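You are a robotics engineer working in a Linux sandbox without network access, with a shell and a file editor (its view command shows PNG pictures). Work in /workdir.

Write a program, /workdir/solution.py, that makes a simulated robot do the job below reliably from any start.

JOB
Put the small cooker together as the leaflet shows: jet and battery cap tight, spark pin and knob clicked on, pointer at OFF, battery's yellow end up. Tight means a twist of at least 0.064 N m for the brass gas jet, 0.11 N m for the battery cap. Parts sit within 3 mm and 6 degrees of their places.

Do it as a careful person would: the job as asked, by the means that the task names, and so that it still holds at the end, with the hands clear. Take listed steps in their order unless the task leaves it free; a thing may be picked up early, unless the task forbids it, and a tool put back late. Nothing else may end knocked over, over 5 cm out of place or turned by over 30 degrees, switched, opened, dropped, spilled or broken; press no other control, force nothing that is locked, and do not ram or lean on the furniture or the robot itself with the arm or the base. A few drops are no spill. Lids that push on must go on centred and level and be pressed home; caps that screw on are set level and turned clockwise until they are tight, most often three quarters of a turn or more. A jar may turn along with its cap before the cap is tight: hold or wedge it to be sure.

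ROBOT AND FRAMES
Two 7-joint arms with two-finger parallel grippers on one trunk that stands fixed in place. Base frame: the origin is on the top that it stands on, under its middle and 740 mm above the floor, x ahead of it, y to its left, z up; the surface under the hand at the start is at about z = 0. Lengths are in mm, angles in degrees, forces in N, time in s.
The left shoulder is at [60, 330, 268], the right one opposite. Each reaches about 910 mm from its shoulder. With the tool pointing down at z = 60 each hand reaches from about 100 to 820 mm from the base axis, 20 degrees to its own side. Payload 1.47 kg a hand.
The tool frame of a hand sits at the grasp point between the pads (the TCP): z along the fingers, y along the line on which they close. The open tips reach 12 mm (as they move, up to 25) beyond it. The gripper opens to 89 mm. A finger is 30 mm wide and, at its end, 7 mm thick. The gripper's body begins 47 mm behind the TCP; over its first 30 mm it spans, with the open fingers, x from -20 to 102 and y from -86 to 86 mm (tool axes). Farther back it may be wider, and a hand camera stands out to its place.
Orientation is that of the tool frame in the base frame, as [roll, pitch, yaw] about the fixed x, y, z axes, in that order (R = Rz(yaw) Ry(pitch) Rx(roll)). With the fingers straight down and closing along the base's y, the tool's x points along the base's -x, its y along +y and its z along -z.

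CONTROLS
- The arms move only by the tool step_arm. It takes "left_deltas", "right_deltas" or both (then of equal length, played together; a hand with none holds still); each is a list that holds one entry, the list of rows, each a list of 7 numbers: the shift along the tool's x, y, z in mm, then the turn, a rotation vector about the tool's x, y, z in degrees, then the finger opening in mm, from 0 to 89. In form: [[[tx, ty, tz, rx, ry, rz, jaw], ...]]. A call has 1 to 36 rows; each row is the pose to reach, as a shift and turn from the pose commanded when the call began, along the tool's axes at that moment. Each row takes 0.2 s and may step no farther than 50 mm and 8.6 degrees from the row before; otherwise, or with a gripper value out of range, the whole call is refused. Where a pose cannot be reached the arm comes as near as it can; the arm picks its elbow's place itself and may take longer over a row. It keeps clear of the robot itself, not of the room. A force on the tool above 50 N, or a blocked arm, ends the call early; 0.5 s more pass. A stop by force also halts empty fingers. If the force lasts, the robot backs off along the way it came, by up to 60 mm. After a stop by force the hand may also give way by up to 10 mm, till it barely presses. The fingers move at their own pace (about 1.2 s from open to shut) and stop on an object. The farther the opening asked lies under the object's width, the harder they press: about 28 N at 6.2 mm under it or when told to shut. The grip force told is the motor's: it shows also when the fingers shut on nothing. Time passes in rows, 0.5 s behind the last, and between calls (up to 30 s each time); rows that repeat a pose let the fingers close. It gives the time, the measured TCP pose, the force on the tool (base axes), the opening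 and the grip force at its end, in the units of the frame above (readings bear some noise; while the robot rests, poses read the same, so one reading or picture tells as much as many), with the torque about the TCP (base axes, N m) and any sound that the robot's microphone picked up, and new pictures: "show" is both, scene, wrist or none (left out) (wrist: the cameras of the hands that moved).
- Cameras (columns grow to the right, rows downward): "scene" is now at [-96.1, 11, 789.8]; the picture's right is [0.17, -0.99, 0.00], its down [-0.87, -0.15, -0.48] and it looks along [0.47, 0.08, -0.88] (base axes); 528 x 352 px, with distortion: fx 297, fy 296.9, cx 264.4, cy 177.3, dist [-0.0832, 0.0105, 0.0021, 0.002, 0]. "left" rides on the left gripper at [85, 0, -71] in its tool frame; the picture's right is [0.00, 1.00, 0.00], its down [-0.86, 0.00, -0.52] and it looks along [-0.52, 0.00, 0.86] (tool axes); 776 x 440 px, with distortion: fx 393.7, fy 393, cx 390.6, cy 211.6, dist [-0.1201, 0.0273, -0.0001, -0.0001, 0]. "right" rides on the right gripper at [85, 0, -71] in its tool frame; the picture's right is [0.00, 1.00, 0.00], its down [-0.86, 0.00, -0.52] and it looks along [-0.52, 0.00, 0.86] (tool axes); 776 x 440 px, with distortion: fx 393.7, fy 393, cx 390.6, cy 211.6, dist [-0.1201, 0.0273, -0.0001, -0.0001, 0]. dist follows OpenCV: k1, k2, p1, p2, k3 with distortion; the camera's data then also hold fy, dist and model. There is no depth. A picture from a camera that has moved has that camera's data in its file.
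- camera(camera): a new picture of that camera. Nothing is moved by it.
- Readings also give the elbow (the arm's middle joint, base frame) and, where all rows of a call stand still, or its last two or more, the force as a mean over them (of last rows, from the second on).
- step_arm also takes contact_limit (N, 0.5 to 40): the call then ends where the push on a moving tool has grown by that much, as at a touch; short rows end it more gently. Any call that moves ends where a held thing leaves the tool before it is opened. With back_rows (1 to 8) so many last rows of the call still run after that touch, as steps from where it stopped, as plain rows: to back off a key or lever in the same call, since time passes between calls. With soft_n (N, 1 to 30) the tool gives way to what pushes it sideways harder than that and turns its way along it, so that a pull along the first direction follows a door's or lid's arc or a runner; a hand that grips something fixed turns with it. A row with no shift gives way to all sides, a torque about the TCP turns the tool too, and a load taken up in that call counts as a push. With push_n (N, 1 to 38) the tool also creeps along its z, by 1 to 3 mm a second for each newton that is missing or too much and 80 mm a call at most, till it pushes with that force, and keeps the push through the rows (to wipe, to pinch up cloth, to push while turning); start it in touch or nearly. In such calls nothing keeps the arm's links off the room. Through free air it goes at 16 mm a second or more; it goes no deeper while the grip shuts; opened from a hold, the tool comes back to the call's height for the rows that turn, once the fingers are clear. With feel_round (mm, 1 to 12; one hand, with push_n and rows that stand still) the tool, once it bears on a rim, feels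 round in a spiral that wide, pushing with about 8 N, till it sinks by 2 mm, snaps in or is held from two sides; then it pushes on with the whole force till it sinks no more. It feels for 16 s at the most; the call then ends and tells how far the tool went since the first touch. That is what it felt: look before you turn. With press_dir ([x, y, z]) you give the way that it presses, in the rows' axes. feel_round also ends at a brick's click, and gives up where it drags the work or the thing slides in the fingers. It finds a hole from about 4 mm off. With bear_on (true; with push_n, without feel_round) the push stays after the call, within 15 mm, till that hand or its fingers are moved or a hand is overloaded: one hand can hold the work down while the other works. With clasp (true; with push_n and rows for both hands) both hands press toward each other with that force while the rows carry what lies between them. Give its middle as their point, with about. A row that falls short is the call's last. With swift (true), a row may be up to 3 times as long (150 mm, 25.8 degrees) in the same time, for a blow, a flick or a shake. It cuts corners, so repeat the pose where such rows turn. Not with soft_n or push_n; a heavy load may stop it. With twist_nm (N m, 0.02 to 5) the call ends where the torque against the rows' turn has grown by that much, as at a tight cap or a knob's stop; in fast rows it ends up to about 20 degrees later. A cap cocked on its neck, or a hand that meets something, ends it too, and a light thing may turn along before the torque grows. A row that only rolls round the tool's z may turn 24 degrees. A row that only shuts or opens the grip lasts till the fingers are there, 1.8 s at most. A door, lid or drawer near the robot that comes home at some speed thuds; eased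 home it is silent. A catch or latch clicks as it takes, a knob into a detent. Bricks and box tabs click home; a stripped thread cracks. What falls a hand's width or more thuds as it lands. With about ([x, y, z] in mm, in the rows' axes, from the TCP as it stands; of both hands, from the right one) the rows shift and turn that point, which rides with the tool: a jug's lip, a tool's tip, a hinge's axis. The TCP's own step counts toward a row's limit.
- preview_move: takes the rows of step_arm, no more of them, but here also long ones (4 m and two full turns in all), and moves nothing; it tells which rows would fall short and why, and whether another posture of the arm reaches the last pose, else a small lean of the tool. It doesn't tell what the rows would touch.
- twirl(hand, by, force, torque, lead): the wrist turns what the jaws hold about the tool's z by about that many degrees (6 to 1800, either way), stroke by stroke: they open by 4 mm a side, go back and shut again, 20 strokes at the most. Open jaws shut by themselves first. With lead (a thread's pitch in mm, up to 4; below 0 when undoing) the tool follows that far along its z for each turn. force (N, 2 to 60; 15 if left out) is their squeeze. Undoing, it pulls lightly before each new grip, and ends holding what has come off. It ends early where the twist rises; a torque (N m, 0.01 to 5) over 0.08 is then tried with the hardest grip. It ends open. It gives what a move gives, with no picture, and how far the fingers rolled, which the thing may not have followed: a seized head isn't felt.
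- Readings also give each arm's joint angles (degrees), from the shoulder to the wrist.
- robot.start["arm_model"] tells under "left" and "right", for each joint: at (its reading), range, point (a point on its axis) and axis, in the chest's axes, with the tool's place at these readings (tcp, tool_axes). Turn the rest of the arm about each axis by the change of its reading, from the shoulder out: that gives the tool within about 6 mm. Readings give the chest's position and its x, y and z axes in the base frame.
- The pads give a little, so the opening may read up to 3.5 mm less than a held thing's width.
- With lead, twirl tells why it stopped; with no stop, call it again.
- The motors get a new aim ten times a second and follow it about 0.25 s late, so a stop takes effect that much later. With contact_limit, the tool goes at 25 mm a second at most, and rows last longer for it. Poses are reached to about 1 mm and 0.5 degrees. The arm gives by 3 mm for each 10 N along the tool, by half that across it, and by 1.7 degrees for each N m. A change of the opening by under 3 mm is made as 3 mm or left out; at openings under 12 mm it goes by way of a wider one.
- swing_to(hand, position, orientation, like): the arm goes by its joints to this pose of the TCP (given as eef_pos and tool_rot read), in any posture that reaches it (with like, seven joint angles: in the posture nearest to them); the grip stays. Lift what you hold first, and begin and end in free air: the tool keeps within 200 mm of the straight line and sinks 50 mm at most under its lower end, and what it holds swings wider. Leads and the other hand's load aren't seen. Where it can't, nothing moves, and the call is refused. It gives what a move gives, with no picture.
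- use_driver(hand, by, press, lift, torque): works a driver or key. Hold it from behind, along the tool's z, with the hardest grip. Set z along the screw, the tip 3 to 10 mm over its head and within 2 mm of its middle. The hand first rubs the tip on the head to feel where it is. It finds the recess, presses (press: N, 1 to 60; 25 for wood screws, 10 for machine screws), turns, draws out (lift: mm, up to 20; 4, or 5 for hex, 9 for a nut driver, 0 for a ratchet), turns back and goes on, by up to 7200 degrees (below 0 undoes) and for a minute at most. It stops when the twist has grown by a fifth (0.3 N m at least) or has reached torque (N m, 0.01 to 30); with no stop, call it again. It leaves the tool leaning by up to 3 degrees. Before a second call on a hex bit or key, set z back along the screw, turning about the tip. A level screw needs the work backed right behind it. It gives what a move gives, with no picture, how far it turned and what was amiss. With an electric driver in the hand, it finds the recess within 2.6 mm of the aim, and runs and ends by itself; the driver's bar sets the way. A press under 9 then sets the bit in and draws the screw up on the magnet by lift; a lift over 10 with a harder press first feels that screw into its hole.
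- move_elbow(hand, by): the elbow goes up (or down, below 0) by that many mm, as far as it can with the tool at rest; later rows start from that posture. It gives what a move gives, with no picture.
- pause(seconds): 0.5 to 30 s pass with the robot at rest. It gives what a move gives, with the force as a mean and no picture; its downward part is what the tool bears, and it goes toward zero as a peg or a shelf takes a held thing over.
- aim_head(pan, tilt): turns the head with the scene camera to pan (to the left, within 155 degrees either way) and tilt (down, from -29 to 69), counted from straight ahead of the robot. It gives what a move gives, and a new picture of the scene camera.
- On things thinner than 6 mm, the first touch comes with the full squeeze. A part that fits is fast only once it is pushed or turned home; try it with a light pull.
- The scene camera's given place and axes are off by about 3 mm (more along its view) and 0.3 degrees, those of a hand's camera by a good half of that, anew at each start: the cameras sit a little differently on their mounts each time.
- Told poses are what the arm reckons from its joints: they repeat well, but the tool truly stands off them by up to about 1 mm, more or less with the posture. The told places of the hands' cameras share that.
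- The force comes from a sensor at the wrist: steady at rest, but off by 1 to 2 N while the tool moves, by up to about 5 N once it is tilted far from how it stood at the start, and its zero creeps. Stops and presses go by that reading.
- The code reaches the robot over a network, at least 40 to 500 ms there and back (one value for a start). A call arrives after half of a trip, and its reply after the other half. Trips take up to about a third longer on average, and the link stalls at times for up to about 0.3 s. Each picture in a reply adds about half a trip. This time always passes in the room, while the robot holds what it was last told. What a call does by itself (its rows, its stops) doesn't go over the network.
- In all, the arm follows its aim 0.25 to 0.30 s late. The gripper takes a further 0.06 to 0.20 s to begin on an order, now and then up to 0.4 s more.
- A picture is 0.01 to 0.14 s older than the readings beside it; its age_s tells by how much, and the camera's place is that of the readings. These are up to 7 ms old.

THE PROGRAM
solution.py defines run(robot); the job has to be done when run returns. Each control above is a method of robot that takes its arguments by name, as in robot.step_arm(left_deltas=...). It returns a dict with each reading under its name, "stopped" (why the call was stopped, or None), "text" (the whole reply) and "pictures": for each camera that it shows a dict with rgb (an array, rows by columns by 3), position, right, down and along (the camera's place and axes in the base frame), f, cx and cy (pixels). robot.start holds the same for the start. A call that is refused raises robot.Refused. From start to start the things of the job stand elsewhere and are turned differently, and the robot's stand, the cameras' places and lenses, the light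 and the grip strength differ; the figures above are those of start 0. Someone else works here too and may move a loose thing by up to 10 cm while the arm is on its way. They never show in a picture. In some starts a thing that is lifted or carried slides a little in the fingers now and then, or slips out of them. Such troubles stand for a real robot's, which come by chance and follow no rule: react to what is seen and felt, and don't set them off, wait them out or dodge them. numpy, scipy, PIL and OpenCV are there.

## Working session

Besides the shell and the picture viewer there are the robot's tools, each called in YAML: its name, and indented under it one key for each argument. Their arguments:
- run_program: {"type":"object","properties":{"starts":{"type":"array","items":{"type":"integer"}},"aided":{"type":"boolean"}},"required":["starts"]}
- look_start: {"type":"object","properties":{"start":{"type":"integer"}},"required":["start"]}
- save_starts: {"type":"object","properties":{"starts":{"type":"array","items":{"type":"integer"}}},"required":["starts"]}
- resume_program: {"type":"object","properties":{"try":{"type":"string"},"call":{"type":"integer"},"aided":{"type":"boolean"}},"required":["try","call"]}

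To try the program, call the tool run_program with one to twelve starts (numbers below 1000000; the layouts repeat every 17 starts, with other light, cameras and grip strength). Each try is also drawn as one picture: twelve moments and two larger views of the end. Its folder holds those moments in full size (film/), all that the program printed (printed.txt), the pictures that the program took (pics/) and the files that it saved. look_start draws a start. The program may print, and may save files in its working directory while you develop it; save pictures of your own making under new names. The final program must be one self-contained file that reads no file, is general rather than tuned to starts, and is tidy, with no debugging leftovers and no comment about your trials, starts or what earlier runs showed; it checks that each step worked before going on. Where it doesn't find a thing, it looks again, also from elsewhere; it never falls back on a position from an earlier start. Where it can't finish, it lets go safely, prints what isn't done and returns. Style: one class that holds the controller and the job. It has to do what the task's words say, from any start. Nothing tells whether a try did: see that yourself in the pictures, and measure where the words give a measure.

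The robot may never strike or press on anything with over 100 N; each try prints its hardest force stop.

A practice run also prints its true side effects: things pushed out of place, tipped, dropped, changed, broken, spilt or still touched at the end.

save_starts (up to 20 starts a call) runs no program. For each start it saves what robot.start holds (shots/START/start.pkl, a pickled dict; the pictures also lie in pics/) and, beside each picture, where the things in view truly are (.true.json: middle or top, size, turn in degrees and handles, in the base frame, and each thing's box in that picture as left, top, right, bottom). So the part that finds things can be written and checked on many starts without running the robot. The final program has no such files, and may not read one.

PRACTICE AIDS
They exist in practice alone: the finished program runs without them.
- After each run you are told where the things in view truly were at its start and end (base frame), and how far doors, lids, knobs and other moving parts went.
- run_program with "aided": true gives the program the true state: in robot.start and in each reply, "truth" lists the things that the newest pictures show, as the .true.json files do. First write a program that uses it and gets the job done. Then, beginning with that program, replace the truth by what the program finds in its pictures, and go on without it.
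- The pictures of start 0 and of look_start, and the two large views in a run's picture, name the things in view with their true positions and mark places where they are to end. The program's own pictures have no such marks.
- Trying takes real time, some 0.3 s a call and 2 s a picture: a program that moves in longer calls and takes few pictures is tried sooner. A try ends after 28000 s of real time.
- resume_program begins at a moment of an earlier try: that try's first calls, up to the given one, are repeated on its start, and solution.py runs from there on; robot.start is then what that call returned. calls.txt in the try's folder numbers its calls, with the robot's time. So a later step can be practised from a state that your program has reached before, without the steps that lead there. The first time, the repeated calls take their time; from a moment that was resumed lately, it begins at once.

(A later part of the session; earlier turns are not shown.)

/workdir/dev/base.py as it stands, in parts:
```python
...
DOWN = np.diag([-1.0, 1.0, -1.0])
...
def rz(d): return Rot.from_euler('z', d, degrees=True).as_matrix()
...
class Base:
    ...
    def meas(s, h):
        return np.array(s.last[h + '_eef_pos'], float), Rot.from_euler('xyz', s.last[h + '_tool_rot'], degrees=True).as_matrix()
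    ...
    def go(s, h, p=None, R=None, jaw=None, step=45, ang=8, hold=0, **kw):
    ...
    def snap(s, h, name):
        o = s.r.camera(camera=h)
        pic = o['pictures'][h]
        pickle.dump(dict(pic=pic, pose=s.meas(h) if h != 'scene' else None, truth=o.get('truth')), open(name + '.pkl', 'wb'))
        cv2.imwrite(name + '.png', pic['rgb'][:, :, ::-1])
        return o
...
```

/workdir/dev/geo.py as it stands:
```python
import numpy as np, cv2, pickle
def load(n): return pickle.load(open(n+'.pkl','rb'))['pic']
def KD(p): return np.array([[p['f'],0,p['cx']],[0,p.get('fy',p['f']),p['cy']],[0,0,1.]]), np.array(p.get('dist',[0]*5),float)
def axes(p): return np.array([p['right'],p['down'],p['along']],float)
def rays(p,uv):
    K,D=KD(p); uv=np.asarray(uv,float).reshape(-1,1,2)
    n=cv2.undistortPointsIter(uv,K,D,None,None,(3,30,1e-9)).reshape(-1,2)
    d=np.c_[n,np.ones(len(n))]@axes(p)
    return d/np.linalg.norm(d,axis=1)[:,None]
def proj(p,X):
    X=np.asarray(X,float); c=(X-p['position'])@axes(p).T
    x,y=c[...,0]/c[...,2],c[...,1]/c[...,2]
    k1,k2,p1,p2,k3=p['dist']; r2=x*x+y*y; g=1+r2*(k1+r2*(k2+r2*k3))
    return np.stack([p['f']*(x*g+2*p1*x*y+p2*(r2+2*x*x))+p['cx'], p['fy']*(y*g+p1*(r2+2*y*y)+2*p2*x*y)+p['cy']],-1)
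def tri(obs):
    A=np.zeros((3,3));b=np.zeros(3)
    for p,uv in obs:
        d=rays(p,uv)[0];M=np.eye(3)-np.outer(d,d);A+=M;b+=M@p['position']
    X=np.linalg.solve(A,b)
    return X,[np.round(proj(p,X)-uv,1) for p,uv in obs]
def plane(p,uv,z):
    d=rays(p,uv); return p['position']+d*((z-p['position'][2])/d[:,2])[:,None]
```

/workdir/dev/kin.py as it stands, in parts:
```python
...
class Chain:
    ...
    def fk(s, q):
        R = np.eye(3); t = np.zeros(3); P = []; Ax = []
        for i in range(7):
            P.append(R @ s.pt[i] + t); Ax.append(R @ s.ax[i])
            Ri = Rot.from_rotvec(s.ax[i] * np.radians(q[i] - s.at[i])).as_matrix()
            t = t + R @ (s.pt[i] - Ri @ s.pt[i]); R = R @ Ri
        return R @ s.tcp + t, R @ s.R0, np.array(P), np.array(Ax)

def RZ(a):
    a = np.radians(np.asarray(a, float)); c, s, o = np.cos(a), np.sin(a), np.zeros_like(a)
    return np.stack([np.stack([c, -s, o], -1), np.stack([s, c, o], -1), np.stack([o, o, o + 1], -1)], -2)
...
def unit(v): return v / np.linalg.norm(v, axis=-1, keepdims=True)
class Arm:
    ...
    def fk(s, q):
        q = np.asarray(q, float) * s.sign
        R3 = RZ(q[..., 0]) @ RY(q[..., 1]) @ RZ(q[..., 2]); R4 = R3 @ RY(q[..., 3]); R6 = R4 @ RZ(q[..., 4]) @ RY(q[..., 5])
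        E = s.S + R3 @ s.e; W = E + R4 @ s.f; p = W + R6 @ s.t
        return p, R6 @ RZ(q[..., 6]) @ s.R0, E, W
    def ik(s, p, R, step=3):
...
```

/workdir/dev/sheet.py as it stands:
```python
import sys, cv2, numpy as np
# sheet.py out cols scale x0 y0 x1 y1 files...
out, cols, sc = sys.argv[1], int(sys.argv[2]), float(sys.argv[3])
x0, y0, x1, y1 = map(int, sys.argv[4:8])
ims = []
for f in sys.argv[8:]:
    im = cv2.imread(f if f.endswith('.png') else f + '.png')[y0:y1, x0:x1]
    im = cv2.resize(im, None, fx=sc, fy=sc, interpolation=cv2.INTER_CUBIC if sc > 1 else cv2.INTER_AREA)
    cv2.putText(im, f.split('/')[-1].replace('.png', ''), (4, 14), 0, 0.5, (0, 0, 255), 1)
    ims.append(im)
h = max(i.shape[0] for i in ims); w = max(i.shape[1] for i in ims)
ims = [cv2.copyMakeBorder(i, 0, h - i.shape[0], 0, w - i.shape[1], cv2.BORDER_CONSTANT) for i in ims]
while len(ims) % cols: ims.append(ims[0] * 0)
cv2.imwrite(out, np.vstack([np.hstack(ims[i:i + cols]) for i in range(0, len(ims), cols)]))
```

```bash
cd /workdir; cat > dev/e1.py <<'E'
import re
np.set_printoptions(precision=0, suppress=True, linewidth=170)
def run(robot):
    b = Base(robot)
    A = {h: Arm(robot.start, h) for h in ('left', 'right')}
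    def J(h): return np.array(b.last[h + '_joint angles'])
    def swing(h, p, yaw, flip, sgn):
        R = rz(yaw) @ DOWN; p = np.array(p, float)
        q = A[h].ik(p, R); _, _, E, W = A[h].fk(q)
        u = unit((p - A[h].S)[:2]); side = (E - A[h].S)[:, :2] @ [-u[1], u[0]]
        c = np.abs(side) + 1000 * ((np.abs(q[:, 4]) > 90) != flip) + 1000 * (np.abs(q[:, 2]) > 90) + 1000 * (E[:, 2] < 400) + 5 * np.maximum(0, np.abs(q[:, [4, 6]]) - 160).sum(1) + 1000 * (q[:, 4] * sgn < 0)
        k = c.argmin()
        try:
            b.last = robot.swing_to(hand=h, position=list(p), orientation=list(Rot.from_matrix(R).as_euler('xyz', degrees=True)), like=list(q[k]))
            b.cmd[h] = (p, R)
            return True
        except robot.Refused as e:
            print('swing', h, p, yaw, 'want', q[k], 'REFUSED', e)
    h = 'left'; az = 100; u = rz(az)[:, 0]; S = np.array([60, 330, 0.])
    for sgn in (1, -1):
      for rel in ([150, 120, 90, 60, 30, 0, -60, -120, -150] if sgn > 0 else [150, 90, -90, -150]):
        if not swing(h, S + u * 240 + [0, 0, 140], az + rel, True, sgn): continue
        p0, R0 = b.cmd[h]; out = []
        for z, jaw in ((15, 89), (15, 70), (15, 40), (40, 70), (80, 70), (130, 70)):
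            rs = np.r_[240, np.linspace(212, 110, 35)]
            rows = [[*map(float, R0.T @ (S + u * r + [0, 0, z] - p0)), 0, 0, 0, jaw] for r in rs]
            t = robot.preview_move(left_deltas=[rows])['text']
            m = re.search(r'\(row (\d+): ([^;]*)', t)
            out.append('z%d j%d: %s' % (z, jaw, '%d %s' % (rs[int(m.group(1)) - 1], m.group(2)[-9:]) if m else 'ok'))
        print(sgn, rel, J(h), ' | '.join(out))
E
cat dev/base.py dev/kin.py dev/e1.py > solution.py
```

```text
(no output)
```

run_program:
  starts: [3]

```text
start 3: the program ran to its end; ended at 43 s after 91 calls; force stops 0; side effects: none; picture: runs/006_start3/film.png
truly, at the start (base frame, mm): small cooker body middle [285.0, -123.0, 45.0], turned -93.0 degrees; burner cup middle [132.0, 210.0, 21.0], turned 166.0 degrees; drip ring middle [385.0, -427.0, 10.0], turned -96.0 degrees; brass flame ring middle [218.0, 339.0, 12.0], turned 40.0 degrees; burner crown middle [253.0, 108.0, 13.0], turned -90.0 degrees; round pot stand middle [398.0, 190.0, 29.0], turned -90.0 degrees; knob collar middle [250.0, -372.0, 9.0], turned -96.0 degrees; ignition battery middle [419.0, -546.0, 29.0], turned -96.0 degrees; brass gas jet middle [279.0, -533.0, 14.0], turned 84.0 degrees; spark pin middle [349.0, -540.0, 26.0], turned 84.0 degrees; flame knob middle [242.0, -454.0, 18.0], turned -46.0 degrees; battery cap middle [215.0, -527.0, 17.0], turned 84.0 degrees; leaflet middle [616.0, -114.0, 133.0], turned -90.0 degrees; fittings tray middle [327.0, -452.0, 9.0], turned -96.0 degrees; burner tray middle [353.0, 190.0, 7.0], turned -90.0 degrees
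truly, at the end (base frame, mm): small cooker body middle [285.0, -123.0, 45.0], turned -93.0 degrees; burner cup middle [132.0, 210.0, 21.0], turned 166.0 degrees; drip ring middle [385.0, -427.0, 10.0], turned -96.0 degrees; brass flame ring middle [218.0, 339.0, 12.0], turned 40.0 degrees; burner crown middle [253.0, 108.0, 13.0], turned -90.0 degrees; round pot stand middle [398.0, 190.0, 29.0], turned -90.0 degrees; knob collar middle [250.0, -372.0, 9.0], turned -96.0 degrees; ignition battery middle [419.0, -546.0, 29.0], turned -96.0 degrees; brass gas jet middle [279.0, -533.0, 14.0], turned 84.0 degrees; spark pin middle [349.0, -540.0, 26.0], turned 84.0 degrees; flame knob middle [242.0, -454.0, 18.0], turned -46.0 degrees; battery cap middle [215.0, -527.0, 17.0], turned 84.0 degrees; fittings tray middle [327.0, -452.0, 9.0], turned -96.0 degrees
-47. 160.] z15 j89: 113 ot's body | z15 j70: 113 ot's body | z15 j40: 113 ot's body | z40 j70: 113 ot's body | z80 j70: 119 ot's body | z130 j70: 125 ot's body
1 120 [-34. -16. -57. 142. 162. -49. 142.] z15 j89: 134 ot's body | z15 j70: 134 ot's body | z15 j40: 134 ot's body | z40 j70: 131 ot's body | z80 j70: 131 ot's body | z130 j70: 131 ot's body
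1 90 [-32. -17. -58. 142. 161. -49. 114.] z15 j89: 149 ot's body | z15 j70: 149 ot's body | z15 j40: 149 ot's body | z40 j70: 146 ot's body | z80 j70: 146 ot's body | z130 j70: 146 ot's body
1 60 [-32. -17. -58. 142. 161. -49.  84.] z15 j89: 143 ot's body | z15 j70: 143 ot's body | z15 j40: 143 ot's body | z40 j70: 137 ot's body | z80 j70: 128 ot's body | z130 j70: 122 ot's body
1 30 [-31. -17. -59. 142. 160. -49.  55.] z15 j89: 149 ot's body | z15 j70: 149 ot's body | z15 j40: 149 ot's body | z40 j70: 149 ot's body | z80 j70: 149 ot's body | z130 j70: 143 ot's body
1 0 [-31. -17. -59. 142. 160. -49.  25.] z15 j89: 167 ot's body | z15 j70: 167 ot's body | z15 j40: 167 ot's body | z40 j70: 167 ot's body | z80 j70: 167 ot's body | z130 j70: 164 ot's body
1 -60 [-30. -18. -59. 142. 160. -49. -35.] z15 j89: 134 ot's body | z15 j70: 134 ot's body | z15 j40: 134 ot's body | z40 j70: 131 ot's body | z80 j70: 131 ot's body | z130 j70: 128 ot's body
1 -120 [-29. -18. -60. 142. 159. -50. -94.] z15 j89: 143 ot's body | z15 j70: 143 ot's body | z15 j40: 143 ot's body | z40 j70: 137 ot's body | z80 j70: 128 ot's body | z130 j70: 122 ot's body
1 -150 [ -28.  -19.  -60.  142.  158.  -50. -123.] z15 j89: 116 ot's body | z15 j70: 116 ot's body | z15 j40: 116 ot's body | z40 j70: 116 ot's body | z80 j70: 119 ot's body | z130 j70: 119 ot's body
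-1 150 [-167.  -16.   57.  142. -161.  -49.  126.] z15 j89: 240 shoulder) | z15 j70: 240 shoulder) | z15 j40: 240 shoulder) | z40 j70: 240 shoulder) | z80 j70: 240 shoulder) | z130 j70: 119 ot's body
-1 90 [-167.  -16.   57.  142. -162.  -49.   67.] z15 j89: 240 shoulder) | z15 j70: 240 shoulder) | z15 j40: 240 shoulder) | z40 j70: 240 shoulder) | z80 j70: 240 shoulder) | z130 j70: 146 ot's body
-1 -90 [-162.  -14.   54.  142. -164.  -48. -110.] z15 j89: 240 shoulder) | z15 j70: 240 shoulder) | z15 j40: 240 shoulder) | z40 j70: 240 shoulder) | z80 j70: 240 shoulder) | z130 j70: 146 ot's body
-1 -150 [-143.  -10.   39.  141. -172.  -47. -161.] z15 j89: 240 shoulder) | z15 j70: 240 shoulder) | z15 j40: 240 shoulder) | z40 j70: 240 shoulder) | z80 j70: 240 shoulder) | z130 j70: 125 ot's body
```

```bash
cd /workdir; cut -c1-420 $(ls -d runs/*/ | tail -1)printed.txt | head -3
```

```text
1 150 [-59. -10. -37. 141. 172. -47. 160.] z15 j89: 113 ot's body | z15 j70: 113 ot's body | z15 j40: 113 ot's body | z40 j70: 113 ot's body | z80 j70: 119 ot's body | z130 j70: 125 ot's body
1 120 [-34. -16. -57. 142. 162. -49. 142.] z15 j89: 134 ot's body | z15 j70: 134 ot's body | z15 j40: 134 ot's body | z40 j70: 131 ot's body | z80 j70: 131 ot's body | z130 j70: 131 ot's body
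1 90 [-32. -17. -58. 142. 161. -49. 114.] z15 j89: 149 ot's body | z15 j70: 149 ot's body | z15 j40: 149 ot's body | z40 j70: 146 ot's body | z80 j70: 146 ot's body | z130 j70: 146 ot's body
```

```bash
cd /workdir/runs/004_start0; cat > /tmp/t.py <<'E'
import sys; sys.path.insert(0,'/workdir/dev')
from geo import *
from scipy import ndimage as ni
def rzmap(names,c,rs,zs,rng=(0,360)):
    out=0
    th=np.radians(np.arange(*rng,3.))
    for n in names:
        p=load(n); g=ni.gaussian_filter(np.log(p['rgb'].astype(float).mean(2)+10),0.7)
        gx,gy=np.gradient(g,axis=1),np.gradient(g,axis=0)
        Rr,Z,T=np.meshgrid(rs,zs,th)
        X=np.stack([c[0]+Rr*np.cos(T),c[1]+Rr*np.sin(T),Z],-1)
        uv=proj(p,X); t=np.gradient(uv,axis=2); t/=np.linalg.norm(t,axis=-1,keepdims=True)
        s=lambda a: ni.map_coordinates(a,[uv[...,1],uv[...,0]],order=1)
        v=np.abs(s(gx)*t[...,1]-s(gy)*t[...,0])
        out=out+np.tanh(v/0.02).mean(-1)
    return out/len(names)
def peaks(name,names,c,rs,zs,k=7):
    m=rzmap(names,c,rs,zs); pk=(m==ni.maximum_filter(m,5)); idx=np.argwhere(pk); idx=idx[np.argsort(-m[pk])][:k]
    print(name,[(round(rs[j],1),round(zs[i],1),round(m[i,j],2)) for i,j in idx])
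np.set_printoptions(legacy='1.25')
peaks('well',['well_top','well_31','well_55','well_31b'],(278.1,138.45),np.arange(38,52,.25),np.arange(40,85,.5),8)
peaks('boss',['well_top','well_31','well_55','well_31b'],(278.1,138.45),np.arange(1.5,14,.25),np.arange(40,70,.5))
peaks('valve',['valve_top','valve_31','valve_55','valve_31b'],(233,-4.05),np.arange(1.5,14,.25),np.arange(60,95,.5))
peaks('neck',['bat_top','bat_31','bat_55'],(340.2,1.4),np.arange(5,14,.25),np.arange(55,85,.5))
for n,names,c,rs,zs in [('drip',['drip_top','drip_45','tray_top'],(380,-249),np.arange(44,74,.25),np.arange(0,20,.5)),('cup',['cup_top','cup_31'],(225,508),np.arange(8,32,.25),np.arange(20,50,.5)),('stand',['stand_top','stand_31','stand_50'],(387,403),np.arange(60,84,.25),np.arange(0,20,.5))]:
    best=max(((rzmap(names,(c[0]+dx,c[1]+dy),rs[::2],zs[::3]).max(),dx,dy) for dx in (-1.5,-.75,0,.75,1.5) for dy in (-1.5,-.75,0,.75,1.5)))
    print(best); peaks(n,names,(c[0]+best[1],c[1]+best[2]),rs,zs,9)
# stand prongs
S=[load(n) for n in ['stand_top','stand_31','stand_50']]
def s(i,x,y): return (S[i],np.array([(x-528*i+.5)/1.2-.5+170,(y+.5)/1.2-.5+20]))
for n,o in [('in',[s(0,204,160),s(1,729,212),s(2,1257,250)]),('out',[s(0,113,357),s(1,667,360),s(2,1204,343)])]:
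    X,e=tri(o); print(n,X,np.hypot(*(X[:2]-[387,403])),e)
P=[load(n) for n in ['pin_50','pin_50b','jet_31']]
def s(i,x,y): return (P[i],np.array([(x-800*(i%2)+.5)/2-.5+200,(y-640*(i//2)+.5)/2-.5]))
print('pin tip',tri([s(0,420,368),s(1,1185,521)]))
print('pin shoulder',tri([s(0,419,334),s(1,1185,488)]))
print('pin body top',tri([s(0,418,318),s(1,1184,468)]))
print('jet',tri([s(1,808,319),s(2,489,1143)]))
E
python3 /tmp/t.py
```

```text
well [(44.5, 77.0, 0.96), (46.2, 75.5, 0.86), (48.0, 74.5, 0.82), (41.8, 52.0, 0.81), (39.8, 59.0, 0.8), (42.8, 49.5, 0.8), (39.0, 60.5, 0.8), (39.5, 54.5, 0.79)]
boss [(2.0, 66.0, 0.96), (3.0, 64.5, 0.95), (9.0, 57.0, 0.95), (2.0, 57.0, 0.91), (3.0, 59.0, 0.9), (10.5, 56.0, 0.89), (10.8, 52.5, 0.88)]
valve [(2.0, 91.0, 0.93), (3.0, 89.5, 0.9), (3.2, 80.0, 0.88), (6.5, 79.0, 0.85), (3.2, 83.5, 0.81), (2.5, 76.5, 0.79), (7.8, 77.0, 0.79)]
neck [(11.8, 76.0, 0.98), (7.5, 77.0, 0.98), (11.5, 70.5, 0.91), (8.0, 72.5, 0.87), (8.2, 64.5, 0.86), (8.0, 68.0, 0.85), (7.0, 66.5, 0.84)]
(0.9624780260632259, 0, -1.5)
drip [(44.5, 5.5, 0.97), (45.8, 2.0, 0.96), (69.2, 14.0, 0.95), (44.8, 9.5, 0.94), (47.2, 0.0, 0.94), (44.0, 11.5, 0.94), (49.2, 15.5, 0.93), (49.5, 14.0, 0.92), (51.0, 5.0, 0.92)]
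(0.98147267452745, 0, -1.5)
cup [(10.5, 40.0, 0.98), (24.0, 46.5, 0.97), (29.0, 46.5, 0.91), (25.5, 37.0, 0.89), (9.0, 41.5, 0.86), (27.0, 30.0, 0.86), (9.2, 38.0, 0.84), (9.0, 39.5, 0.83), (28.0, 24.5, 0.81)]
(0.9501393839905523, -0.75, -1.5)
stand [(79.5, 15.0, 0.95), (67.5, 7.5, 0.94), (68.2, 11.5, 0.93), (67.2, 13.0, 0.92), (81.8, 12.0, 0.91), (68.0, 16.5, 0.89), (69.8, 4.0, 0.85), (70.8, 14.5, 0.85), (69.2, 17.0, 0.85)]
in [362.2610467  377.8684413   54.24695773] 35.26486995574373 [array([ 0. , -0.4]), array([0.1, 0.8]), array([-0.2, -0.6])]
out [441.70743157 341.67384993  53.62044588] 82.18150492727983 [array([1.5, 0. ]), array([-1.1,  0.2]), array([-0.2, -0. ])]
pin tip (array([ 330.26914606, -357.46523855,   46.22852194]), [array([ 0.4, -1. ]), array([0.5, 0.7])])
pin shoulder (array([ 330.27767622, -357.42866303,   39.18155505]), [array([ 0.3, -0.8]), array([0.4, 0.6])])
pin body top (array([ 330.3257893 , -357.34345819,   35.09637549]), [array([ 0.7, -1.8]), array([1. , 1.3])])
jet (array([ 261.64086465, -342.71722178,   21.92362326]), [array([-0.1, -0.6]), array([0.1, 0.6])])
```

```bash
cd /workdir; cat > dev/exp.py <<'E'
np.set_printoptions(precision=1, suppress=True, linewidth=170)
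def tip(w): return 12 + np.sqrt(55 ** 2 - (35.5 - (89 - w) / 2) ** 2) - 42
BORING = ('t', 'chest position', 'chest axes', 'head pan, tilt', 'pictures', 'text', 'truth')
class X(Base):
    def __init__(s, robot):
        super().__init__(robot)
        st = pickle.load(open('/workdir/shots/0/start.pkl', 'rb')) if 'arm_model' not in robot.start else robot.start
        s.A = {h: Arm(st, h) for h in ('left', 'right')}
        s.jaw = {h: s.last[h + '_width'] for h in s.A}
    def J(s, h): return np.array(s.last[h + '_joint angles'])
    def rep(s, h, tag):
        o = s.last
        extra = {k: v for k, v in o.items() if k not in BORING and v is not None and not any(k.endswith(e) for e in ('eef_pos', 'tool_rot', '_force', 'ft_torque', '_width', 'joint angles', '_elbow')) and 'joints allow' not in k}
        print(tag, 't', o['t'], 'p', o[h + '_eef_pos'], 'yaw %.1f' % o[h + '_tool_rot'][2], 'F', o[h + '_force'], 'T', o[h + '_ft_torque'], 'w', o[h + '_width'], o[h + '_grip_force'], extra)
    def swing(s, h, p, yaw, flip=False):
        R = rz(yaw) @ DOWN; p = np.array(p, float); A = s.A[h]
        q = A.ik(p, R); _, _, E, W = A.fk(q)
        u = unit((p - A.S)[:2]); side = (E - A.S)[:, :2] @ [-u[1], u[0]]
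        c = np.abs(side) + 1000 * ((np.abs(q[:, 4]) > 90) != flip) + 1000 * (np.abs(q[:, 2]) > 90) + 1000 * (E[:, 2] < 400) + 5 * np.maximum(0, np.abs(q[:, [4, 6]]) - 160).sum(1) + 2 * np.maximum(0, np.abs(q[:, 0]) - 120)
        k = c.argmin()
        s.last = s.r.swing_to(hand=h, position=list(p), orientation=list(Rot.from_matrix(R).as_euler('xyz', degrees=True)), like=list(q[k]))
        s.cmd[h] = (p, R)
        if np.abs(s.J(h) - q[k]).max() > 15 or s.last['stopped']: print('SWING', q[k], s.J(h), s.last['stopped'])
    def exact(s, h, p):
        p = np.array(p, float); s.go(h, p, step=20, hold=1)
        for _ in range(3):
            e = p - s.meas(h)[0]
            if np.linalg.norm(e[:2]) < 0.25: break
            s.go(h, s.cmd[h][0] + e, hold=1)
    def rel(s, h, dz, tag=None, **kw):
        s.go(h, s.cmd[h][0] + [0, 0, dz], **kw)
        if tag: s.rep(h, tag)
    def grip(s, h, jaw, tag=None):
        s.go(h, jaw=jaw, hold=1)
        if tag: s.rep(h, tag)
    def pick(s, h, xy, ztip, w, yaw, flip=False, extra=20, squeeze=8, name='pick'):
        z = ztip + tip(w)
        s.swing(h, [*xy, 150], yaw, flip); s.go(h, [*xy, z + 50], jaw=min(89, w + extra)); s.exact(h, [*xy, z])
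        s.grip(h, max(0, w - squeeze), name + ' grip'); s.rel(h, 20, name + ' lift', step=8); s.go(h, [*xy, 150], hold=2); s.rep(h, name + ' up')
    def call(s, h, fn, tag, **kw):
        s.last = getattr(s.r, fn)(**kw); s.cmd[h] = s.meas(h); s.rep(h, tag)
    def push(s, h, n, tag, rows=5, **kw):
        s.call(h, 'step_arm', tag, **{h + '_deltas': [[[0, 0, 0, 0, 0, 0, float(s.jaw[h])]] * rows]}, push_n=n, **kw)
E
cat > dev/e1.py <<'E'
def run(robot):
    b = X(robot); h = 'right'
    b.swing('left', [330, 480, 280], 60)
    W = np.array([277.9, 138.3]); P = np.array([315.0, 140.2])
    b.pick(h, [263, -341], 5.5, 15, 78, True, name='jet'); b.snap(h, 'jet_held')
    b.swing(h, [*W, 150], 150); b.exact(h, [*W, 66 + 1.5 + 25 + 6]); b.snap(h, 'jet_over'); b.rep(h, 'over')
    b.rel(h, -20, 'touch', step=1.5, contact_limit=3); b.snap(h, 'jet_touch')
    b.push(h, 8, 'feel', feel_round=4); b.snap(h, 'jet_felt')
    for i in range(4):
        b.call(h, 'twirl', 'twirl', hand=h, by=360, lead=1.0, torque=0.08, force=20); print(b.last['text'][:0], b.J(h))
        b.jaw[h] = b.last[h + '_width']
        b.snap(h, 'jet_tw%d' % i)
        if b.last['stopped']: break
    b.go(h, jaw=30); b.rel(h, 60); b.snap(h, 'jet_done')
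    b.rel(h, 30)
    b.pick(h, [331, -356], 4 + 28, 12, 80, name='pin'); b.snap(h, 'pin_held')
    b.swing(h, [*P, 170], 183); b.exact(h, [*P, 63 + 28 + 25 + 5]); b.snap(h, 'pin_over')
    b.rel(h, -20, 'touch', step=1.5, contact_limit=3); b.snap(h, 'pin_touch')
    b.push(h, 20, 'feel', feel_round=4); b.snap(h, 'pin_felt')
    b.go(h, jaw=30); b.rel(h, 50); b.snap(h, 'pin_done')
E
cat > dev/mk <<'E'
#!/bin/bash
cd /workdir; cat dev/base.py dev/kin.py dev/exp.py dev/e1.py > solution.py
E
chmod +x dev/mk; dev/mk
```

```text
(no output)
```

run_program:
  starts: [0]
  aided: true

```text
start 0: the program crashed; ended at 18 s after 12 calls; force stops 0; side effects: gs jet is still touched; picture: runs/007_start0/film.png
truly, at the start (base frame, mm): small cooker body middle [281.0, 82.0, 45.0], turned -87.0 degrees; burner cup middle [225.0, 508.0, 25.0], turned -27.0 degrees; drip ring middle [380.0, -249.0, 10.0], turned -102.0 degrees; brass flame ring middle [222.0, 401.0, 14.0], turned 79.0 degrees; burner crown middle [238.0, 327.0, 13.0], turned -92.0 degrees; round pot stand middle [387.0, 403.0, 29.0], turned -92.0 degrees; knob collar middle [223.0, -148.0, 9.0], turned -176.0 degrees; ignition battery middle [400.0, -371.0, 29.0], turned -102.0 degrees; brass gas jet middle [263.0, -341.0, 14.0], turned 78.0 degrees; spark pin middle [331.0, -356.0, 26.0], turned 78.0 degrees; flame knob middle [235.0, -259.0, 18.0], turned -52.0 degrees; battery cap middle [200.0, -328.0, 17.0], turned 78.0 degrees; fittings tray middle [320.0, -267.0, 9.0], turned -102.0 degrees; leaflet middle [622.0, 71.0, 133.0], turned -87.0 degrees
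truly, at the end (base frame, mm): small cooker body middle [281.0, 82.0, 45.0], turned -87.0 degrees; burner cup middle [225.0, 508.0, 25.0], turned -27.0 degrees; drip ring middle [380.0, -249.0, 10.0], turned -102.0 degrees; burner crown middle [238.0, 327.0, 13.0], turned -92.0 degrees; round pot stand middle [387.0, 403.0, 29.0], turned -92.0 degrees; knob collar middle [223.0, -148.0, 9.0], turned -176.0 degrees; ignition battery middle [400.0, -371.0, 29.0], turned -102.0 degrees; brass gas jet middle [263.0, -341.0, 134.0], turned 78.0 degrees; spark pin middle [331.0, -356.0, 26.0], turned 78.0 degrees; flame knob middle [235.0, -259.0, 18.0], turned -52.0 degrees; battery cap middle [200.0, -328.0, 17.0], turned 78.0 degrees; fittings tray middle [320.0, -267.0, 9.0], turned -102.0 degrees; burner tray middle [341.0, 405.0, 7.0], turned -92.0 degrees
jet grip t 14.7 p [262.8, -340.9, 30.4] yaw -101.9 F [-0.2, 0.1, 0.2] T [-0.01, -0.03, 0.01] w 17.1 25.9 {'left_mean force': [0.09, -0.09, 0.08], 'right_mean force': [-0.24, 0.11, 0.19]}
jet lift t 15.8 p [263.5, -341.6, 50.7] yaw -101.9 F [-0.1, 0.0, 0.1] T [0.01, -0.01, -0.01] w 17.1 26.1 {}
jet up t 17.4 p [262.9, -341.3, 150.4] yaw -101.9 F [-0.1, 0.2, 0.0] T [-0.03, -0.01, -0.01] w 17.1 26.6 {'left_mean force': [0.07, -0.09, 0.08], 'right_mean force': [-0.45, -0.13, 0.71]}
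Traceback (most recent call last):
  File "solution.py", line 162, in run
    b.swing(h, [*W, 150], 150); b.exact(h, [*W, 66 + 1.5 + 25 + 6]); b.snap(h, 'jet_over'); b.rep(h, 'over')
    ~~~~~~~^^^^^^^^^^^^^^^^^^^
  File "solution.py", line 134, in swing
    s.last = s.r.swing_to(hand=h, position=list(p), orientation=list(Rot.from_matrix(R).as_euler('xyz', degrees=True)), like=list(q[k]))
             ~~~~~~~~~~~~^^^^^^^^^^^^^^^^^^^^^^^^^^^^^^^^^^^^^^^^^^^^^^^^^^^^^^^^^^^^^^^^^^^^^^^^^^^^^^^^^^^^^^^^^^^^^^^^^^^^^^^^^^^^^^^
Refused: it found no way there; nothing moved
```

```bash
cd /workdir; d=$(ls -d runs/*/ | tail -1); cut -c1-520 ${d}printed.txt; cd $d; python3 /workdir/dev/sheet.py /tmp/a.png 4 2 290 180 490 440 $(ls -tr jet*.png pin*.png)
```

```text
jet grip t 14.7 p [262.8, -340.9, 30.4] yaw -101.9 F [-0.2, 0.1, 0.2] T [-0.01, -0.03, 0.01] w 17.1 25.9 {'left_mean force': [0.09, -0.09, 0.08], 'right_mean force': [-0.24, 0.11, 0.19]}
jet lift t 15.8 p [263.5, -341.6, 50.7] yaw -101.9 F [-0.1, 0.0, 0.1] T [0.01, -0.01, -0.01] w 17.1 26.1 {}
jet up t 17.4 p [262.9, -341.3, 150.4] yaw -101.9 F [-0.1, 0.2, 0.0] T [-0.03, -0.01, -0.01] w 17.1 26.6 {'left_mean force': [0.07, -0.09, 0.08], 'right_mean force': [-0.45, -0.13, 0.71]}
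Traceback (most recent call last):
  File "solution.py", line 162, in run
    b.swing(h, [*W, 150], 150); b.exact(h, [*W, 66 + 1.5 + 25 + 6]); b.snap(h, 'jet_over'); b.rep(h, 'over')
    ~~~~~~~^^^^^^^^^^^^^^^^^^^
  File "solution.py", line 134, in swing
    s.last = s.r.swing_to(hand=h, position=list(p), orientation=list(Rot.from_matrix(R).as_euler('xyz', degrees=True)), like=list(q[k]))
             ~~~~~~~~~~~~^^^^^^^^^^^^^^^^^^^^^^^^^^^^^^^^^^^^^^^^^^^^^^^^^^^^^^^^^^^^^^^^^^^^^^^^^^^^^^^^^^^^^^^^^^^^^^^^^^^^^^^^^^^^^^^
Refused: it found no way there; nothing movedls: cannot access 'pin*.png': No such file or directory
```

View /tmp/a.png

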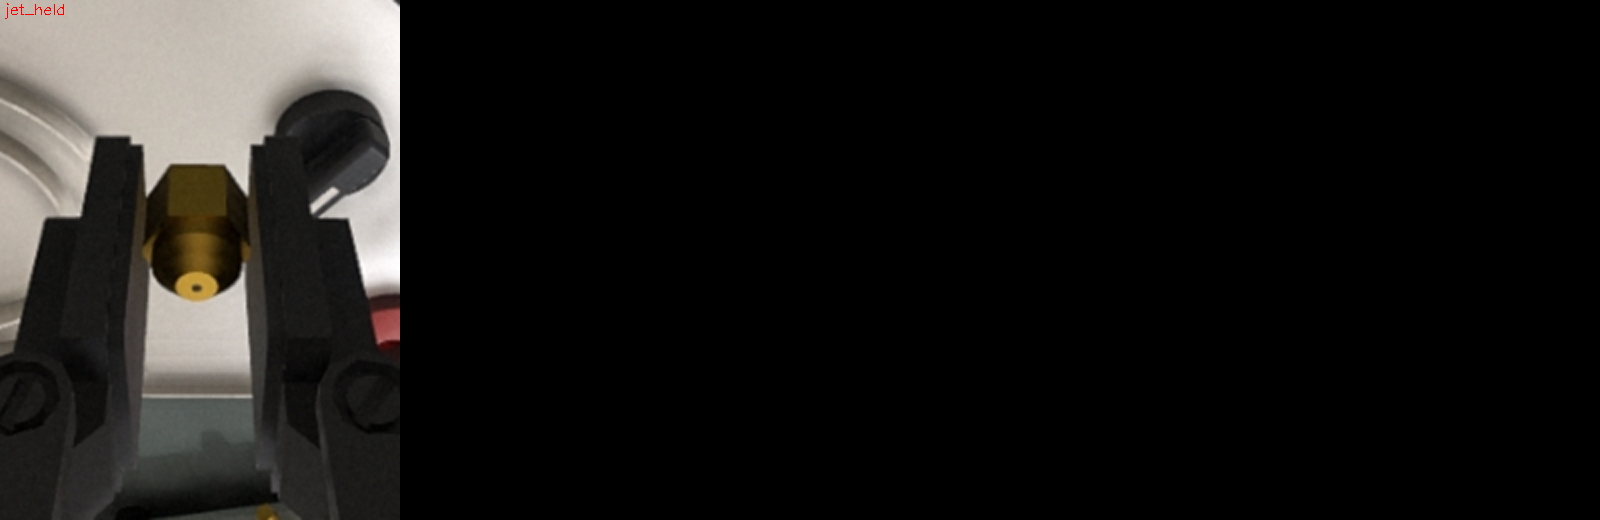

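```bash
cd /workdir; cat > /tmp/t.py <<'E'
import sys; sys.path.insert(0,'/workdir/dev')
from kin import *
np.set_printoptions(precision=0,suppress=True,linewidth=170)
s=pickle.load(open('shots/0/start.pkl','rb'))
A=Arm(s,'right'); DOWN=np.diag([-1.,1,-1])
def best(p,yaw,flip,sg=0):
    p=np.array(p,float);q = A.ik(p, RZ(yaw)@DOWN); _, _, E, W = A.fk(q)
    u = unit((p - A.S)[:2]); side = (E - A.S)[:, :2] @ [-u[1], u[0]]
    c = np.abs(side) + 1000 * ((np.abs(q[:, 4]) > 90) != flip) + 1000 * (np.abs(q[:, 2]) > 90) + 1000 * (E[:, 2] < 400) + 5 * np.maximum(0, np.abs(q[:, [4, 6]]) - 160).sum(1)+1000*(q[:,4]*sg<0)
    return q[c.argmin()]
def show(a,b):
    print(a,b); q=np.linspace(a,b,9); p,R,E,W=A.fk(q)
    print(np.c_[p,np.degrees(np.arccos(-R[:,2,2].clip(-1,1))),E].T)
show(best([263,-341,150],78,True),best([278,138,150],150,False))
show(best([330,-330,180],90,True,1),best([330,-330,180],90,False))
# continuous vertical-tool family at given r,z
for r,z in ((200,150),(250,150),(250,200),(200,220)):
    p=np.array([60+r,-330,z],float); q=np.vstack([A.ik(p,RZ(90)@DOWN,15)]); _,_,E,W=A.fk(q)
    k=(E[:,1]>-331)&(E[:,2]>300)&(np.abs(q[:,2])<=90); o=np.argsort(q[k][:,6]); print(r,z); print(np.c_[q,E][k][o])
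E
python3 /tmp/t.py
```

```text
[ 50. -23. -41. 148. 160. -52. -54.] [ 61.  14.   5. 113.  -1.  53.  96.]
[[ 263.  384.  492.  552.  548.  489.  402.  323.  278.]
 [-341. -353. -298. -185.  -49.   70.  140.  157.  138.]
 [ 150.  170.  218.  266.  288.  276.  237.  188.  150.]
 [   0.   23.   41.   52.   54.   48.   35.   19.    0.]
 [  35.   50.   64.   77.   87.   97.  105.  111.  115.]
 [-414. -391. -368. -343. -319. -294. -270. -246. -223.]
 [ 553.  559.  563.  565.  564.  561.  556.  549.  540.]]
[ 77. -18. -65. 133. 160. -57. -66.] [  0. -38.  -0. 158.  -0.  60.  90.]
[[ 330.  410.  484.  533.  546.  523.  473.  406.  330.]
 [-330. -379. -396. -378. -333. -282. -252. -266. -330.]
 [ 180.  181.  217.  268.  308.  315.  283.  227.  180.]
 [   0.   21.   40.   54.   60.   57.   45.   25.    0.]
 [  91.   71.   49.   25.   -0.  -25.  -48.  -67.  -81.]
 [-408. -417. -421. -421. -414. -402. -383. -359. -330.]
 [ 554.  553.  551.  549.  547.  544.  541.  536.  530.]]
200 150
[[ -92.  -56.   58.  154. -132.  -72. -159.  111. -103.  453.]
 [ -80.  -42.   55.  152. -142.  -61. -144.   72. -153.  507.]
 [ -66.  -31.   49.  150. -152.  -55. -129.   48. -205.  538.]
 [ -48.  -22.   37.  149. -163.  -51. -114.   35. -255.  555.]
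 [ -21.  -17.   17.  148. -174.  -49.  -99.   28. -302.  563.]
 [ -47.  -76.   44.  169.   43.   84.   51. -101. -105.  378.]
 [ -29.  -64.   29.  171.   28.   72.   66. -141. -191.  439.]
 [ -11.  -58.   11.  172.   11.   66.   81. -157. -278.  466.]]
250 150
[[-101.  -59.   68.  146. -125.  -76. -159.  155. -103.  436.]
 [ -93.  -41.   68.  143. -137.  -63. -144.  117. -155.  502.]
 [ -84.  -28.   67.  141. -149.  -55. -129.   96. -208.  537.]
 [ -72.  -17.   61.  139. -161.  -51. -114.   84. -257.  556.]
 [ -42.   -9.   38.  138. -173.  -49.  -99.   79. -303.  564.]
 [ -73.  -87.   59.  159.   60.   98.   36.   15.  -38.  309.]
 [ -54.  -63.   51.  161.   45.   75.   51.  -52. -108.  432.]
 [ -34.  -49.   35.  164.   29.   63.   66.  -81. -197.  494.]
 [ -13.  -42.   14.  165.   11.   57.   81.  -92. -281.  520.]]
250 200
[[-102.  -62.   61.  141. -130.  -85. -159.  158. -100.  429.]
 [ -92.  -45.   61.  138. -140.  -73. -144.  112. -142.  493.]
 [ -80.  -31.   59.  136. -150.  -65. -129.   82. -195.  532.]
 [ -64.  -21.   51.  135. -162.  -60. -114.   65. -248.  554.]
 [ -32.  -13.   28.  134. -173.  -58.  -99.   57. -299.  564.]
 [ -75.  -84.   50.  153.   52.  102.   36.   25.  -41.  330.]
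 [ -56.  -65.   44.  155.   40.   84.   51.  -50. -102.  425.]
 [ -36.  -53.   31.  157.   25.   73.   66.  -90. -188.  482.]
 [ -14.  -46.   12.  158.   10.   67.   81. -108. -277.  508.]]
200 220
[[ -94.  -60.   49.  147. -139.  -84. -159.  115.  -96.  443.]
 [ -80.  -47.   47.  144. -146.  -75. -144.   66. -136.  494.]
 [ -65.  -36.   42.  142. -155.  -68. -129.   31. -187.  527.]
 [ -45.  -28.   31.  141. -164.  -64. -114.    9. -241.  548.]
 [ -69.  -88.   40.  157.   42.  106.   36.  -11.  -45.  318.]
 [ -51.  -75.   34.  159.   33.   92.   51.  -89. -101.  387.]
 [ -32.  -65.   23.  161.   21.   83.   66. -139. -183.  434.]
 [ -12.  -61.    9.  161.    8.   79.   81. -163. -274.  457.]]
```

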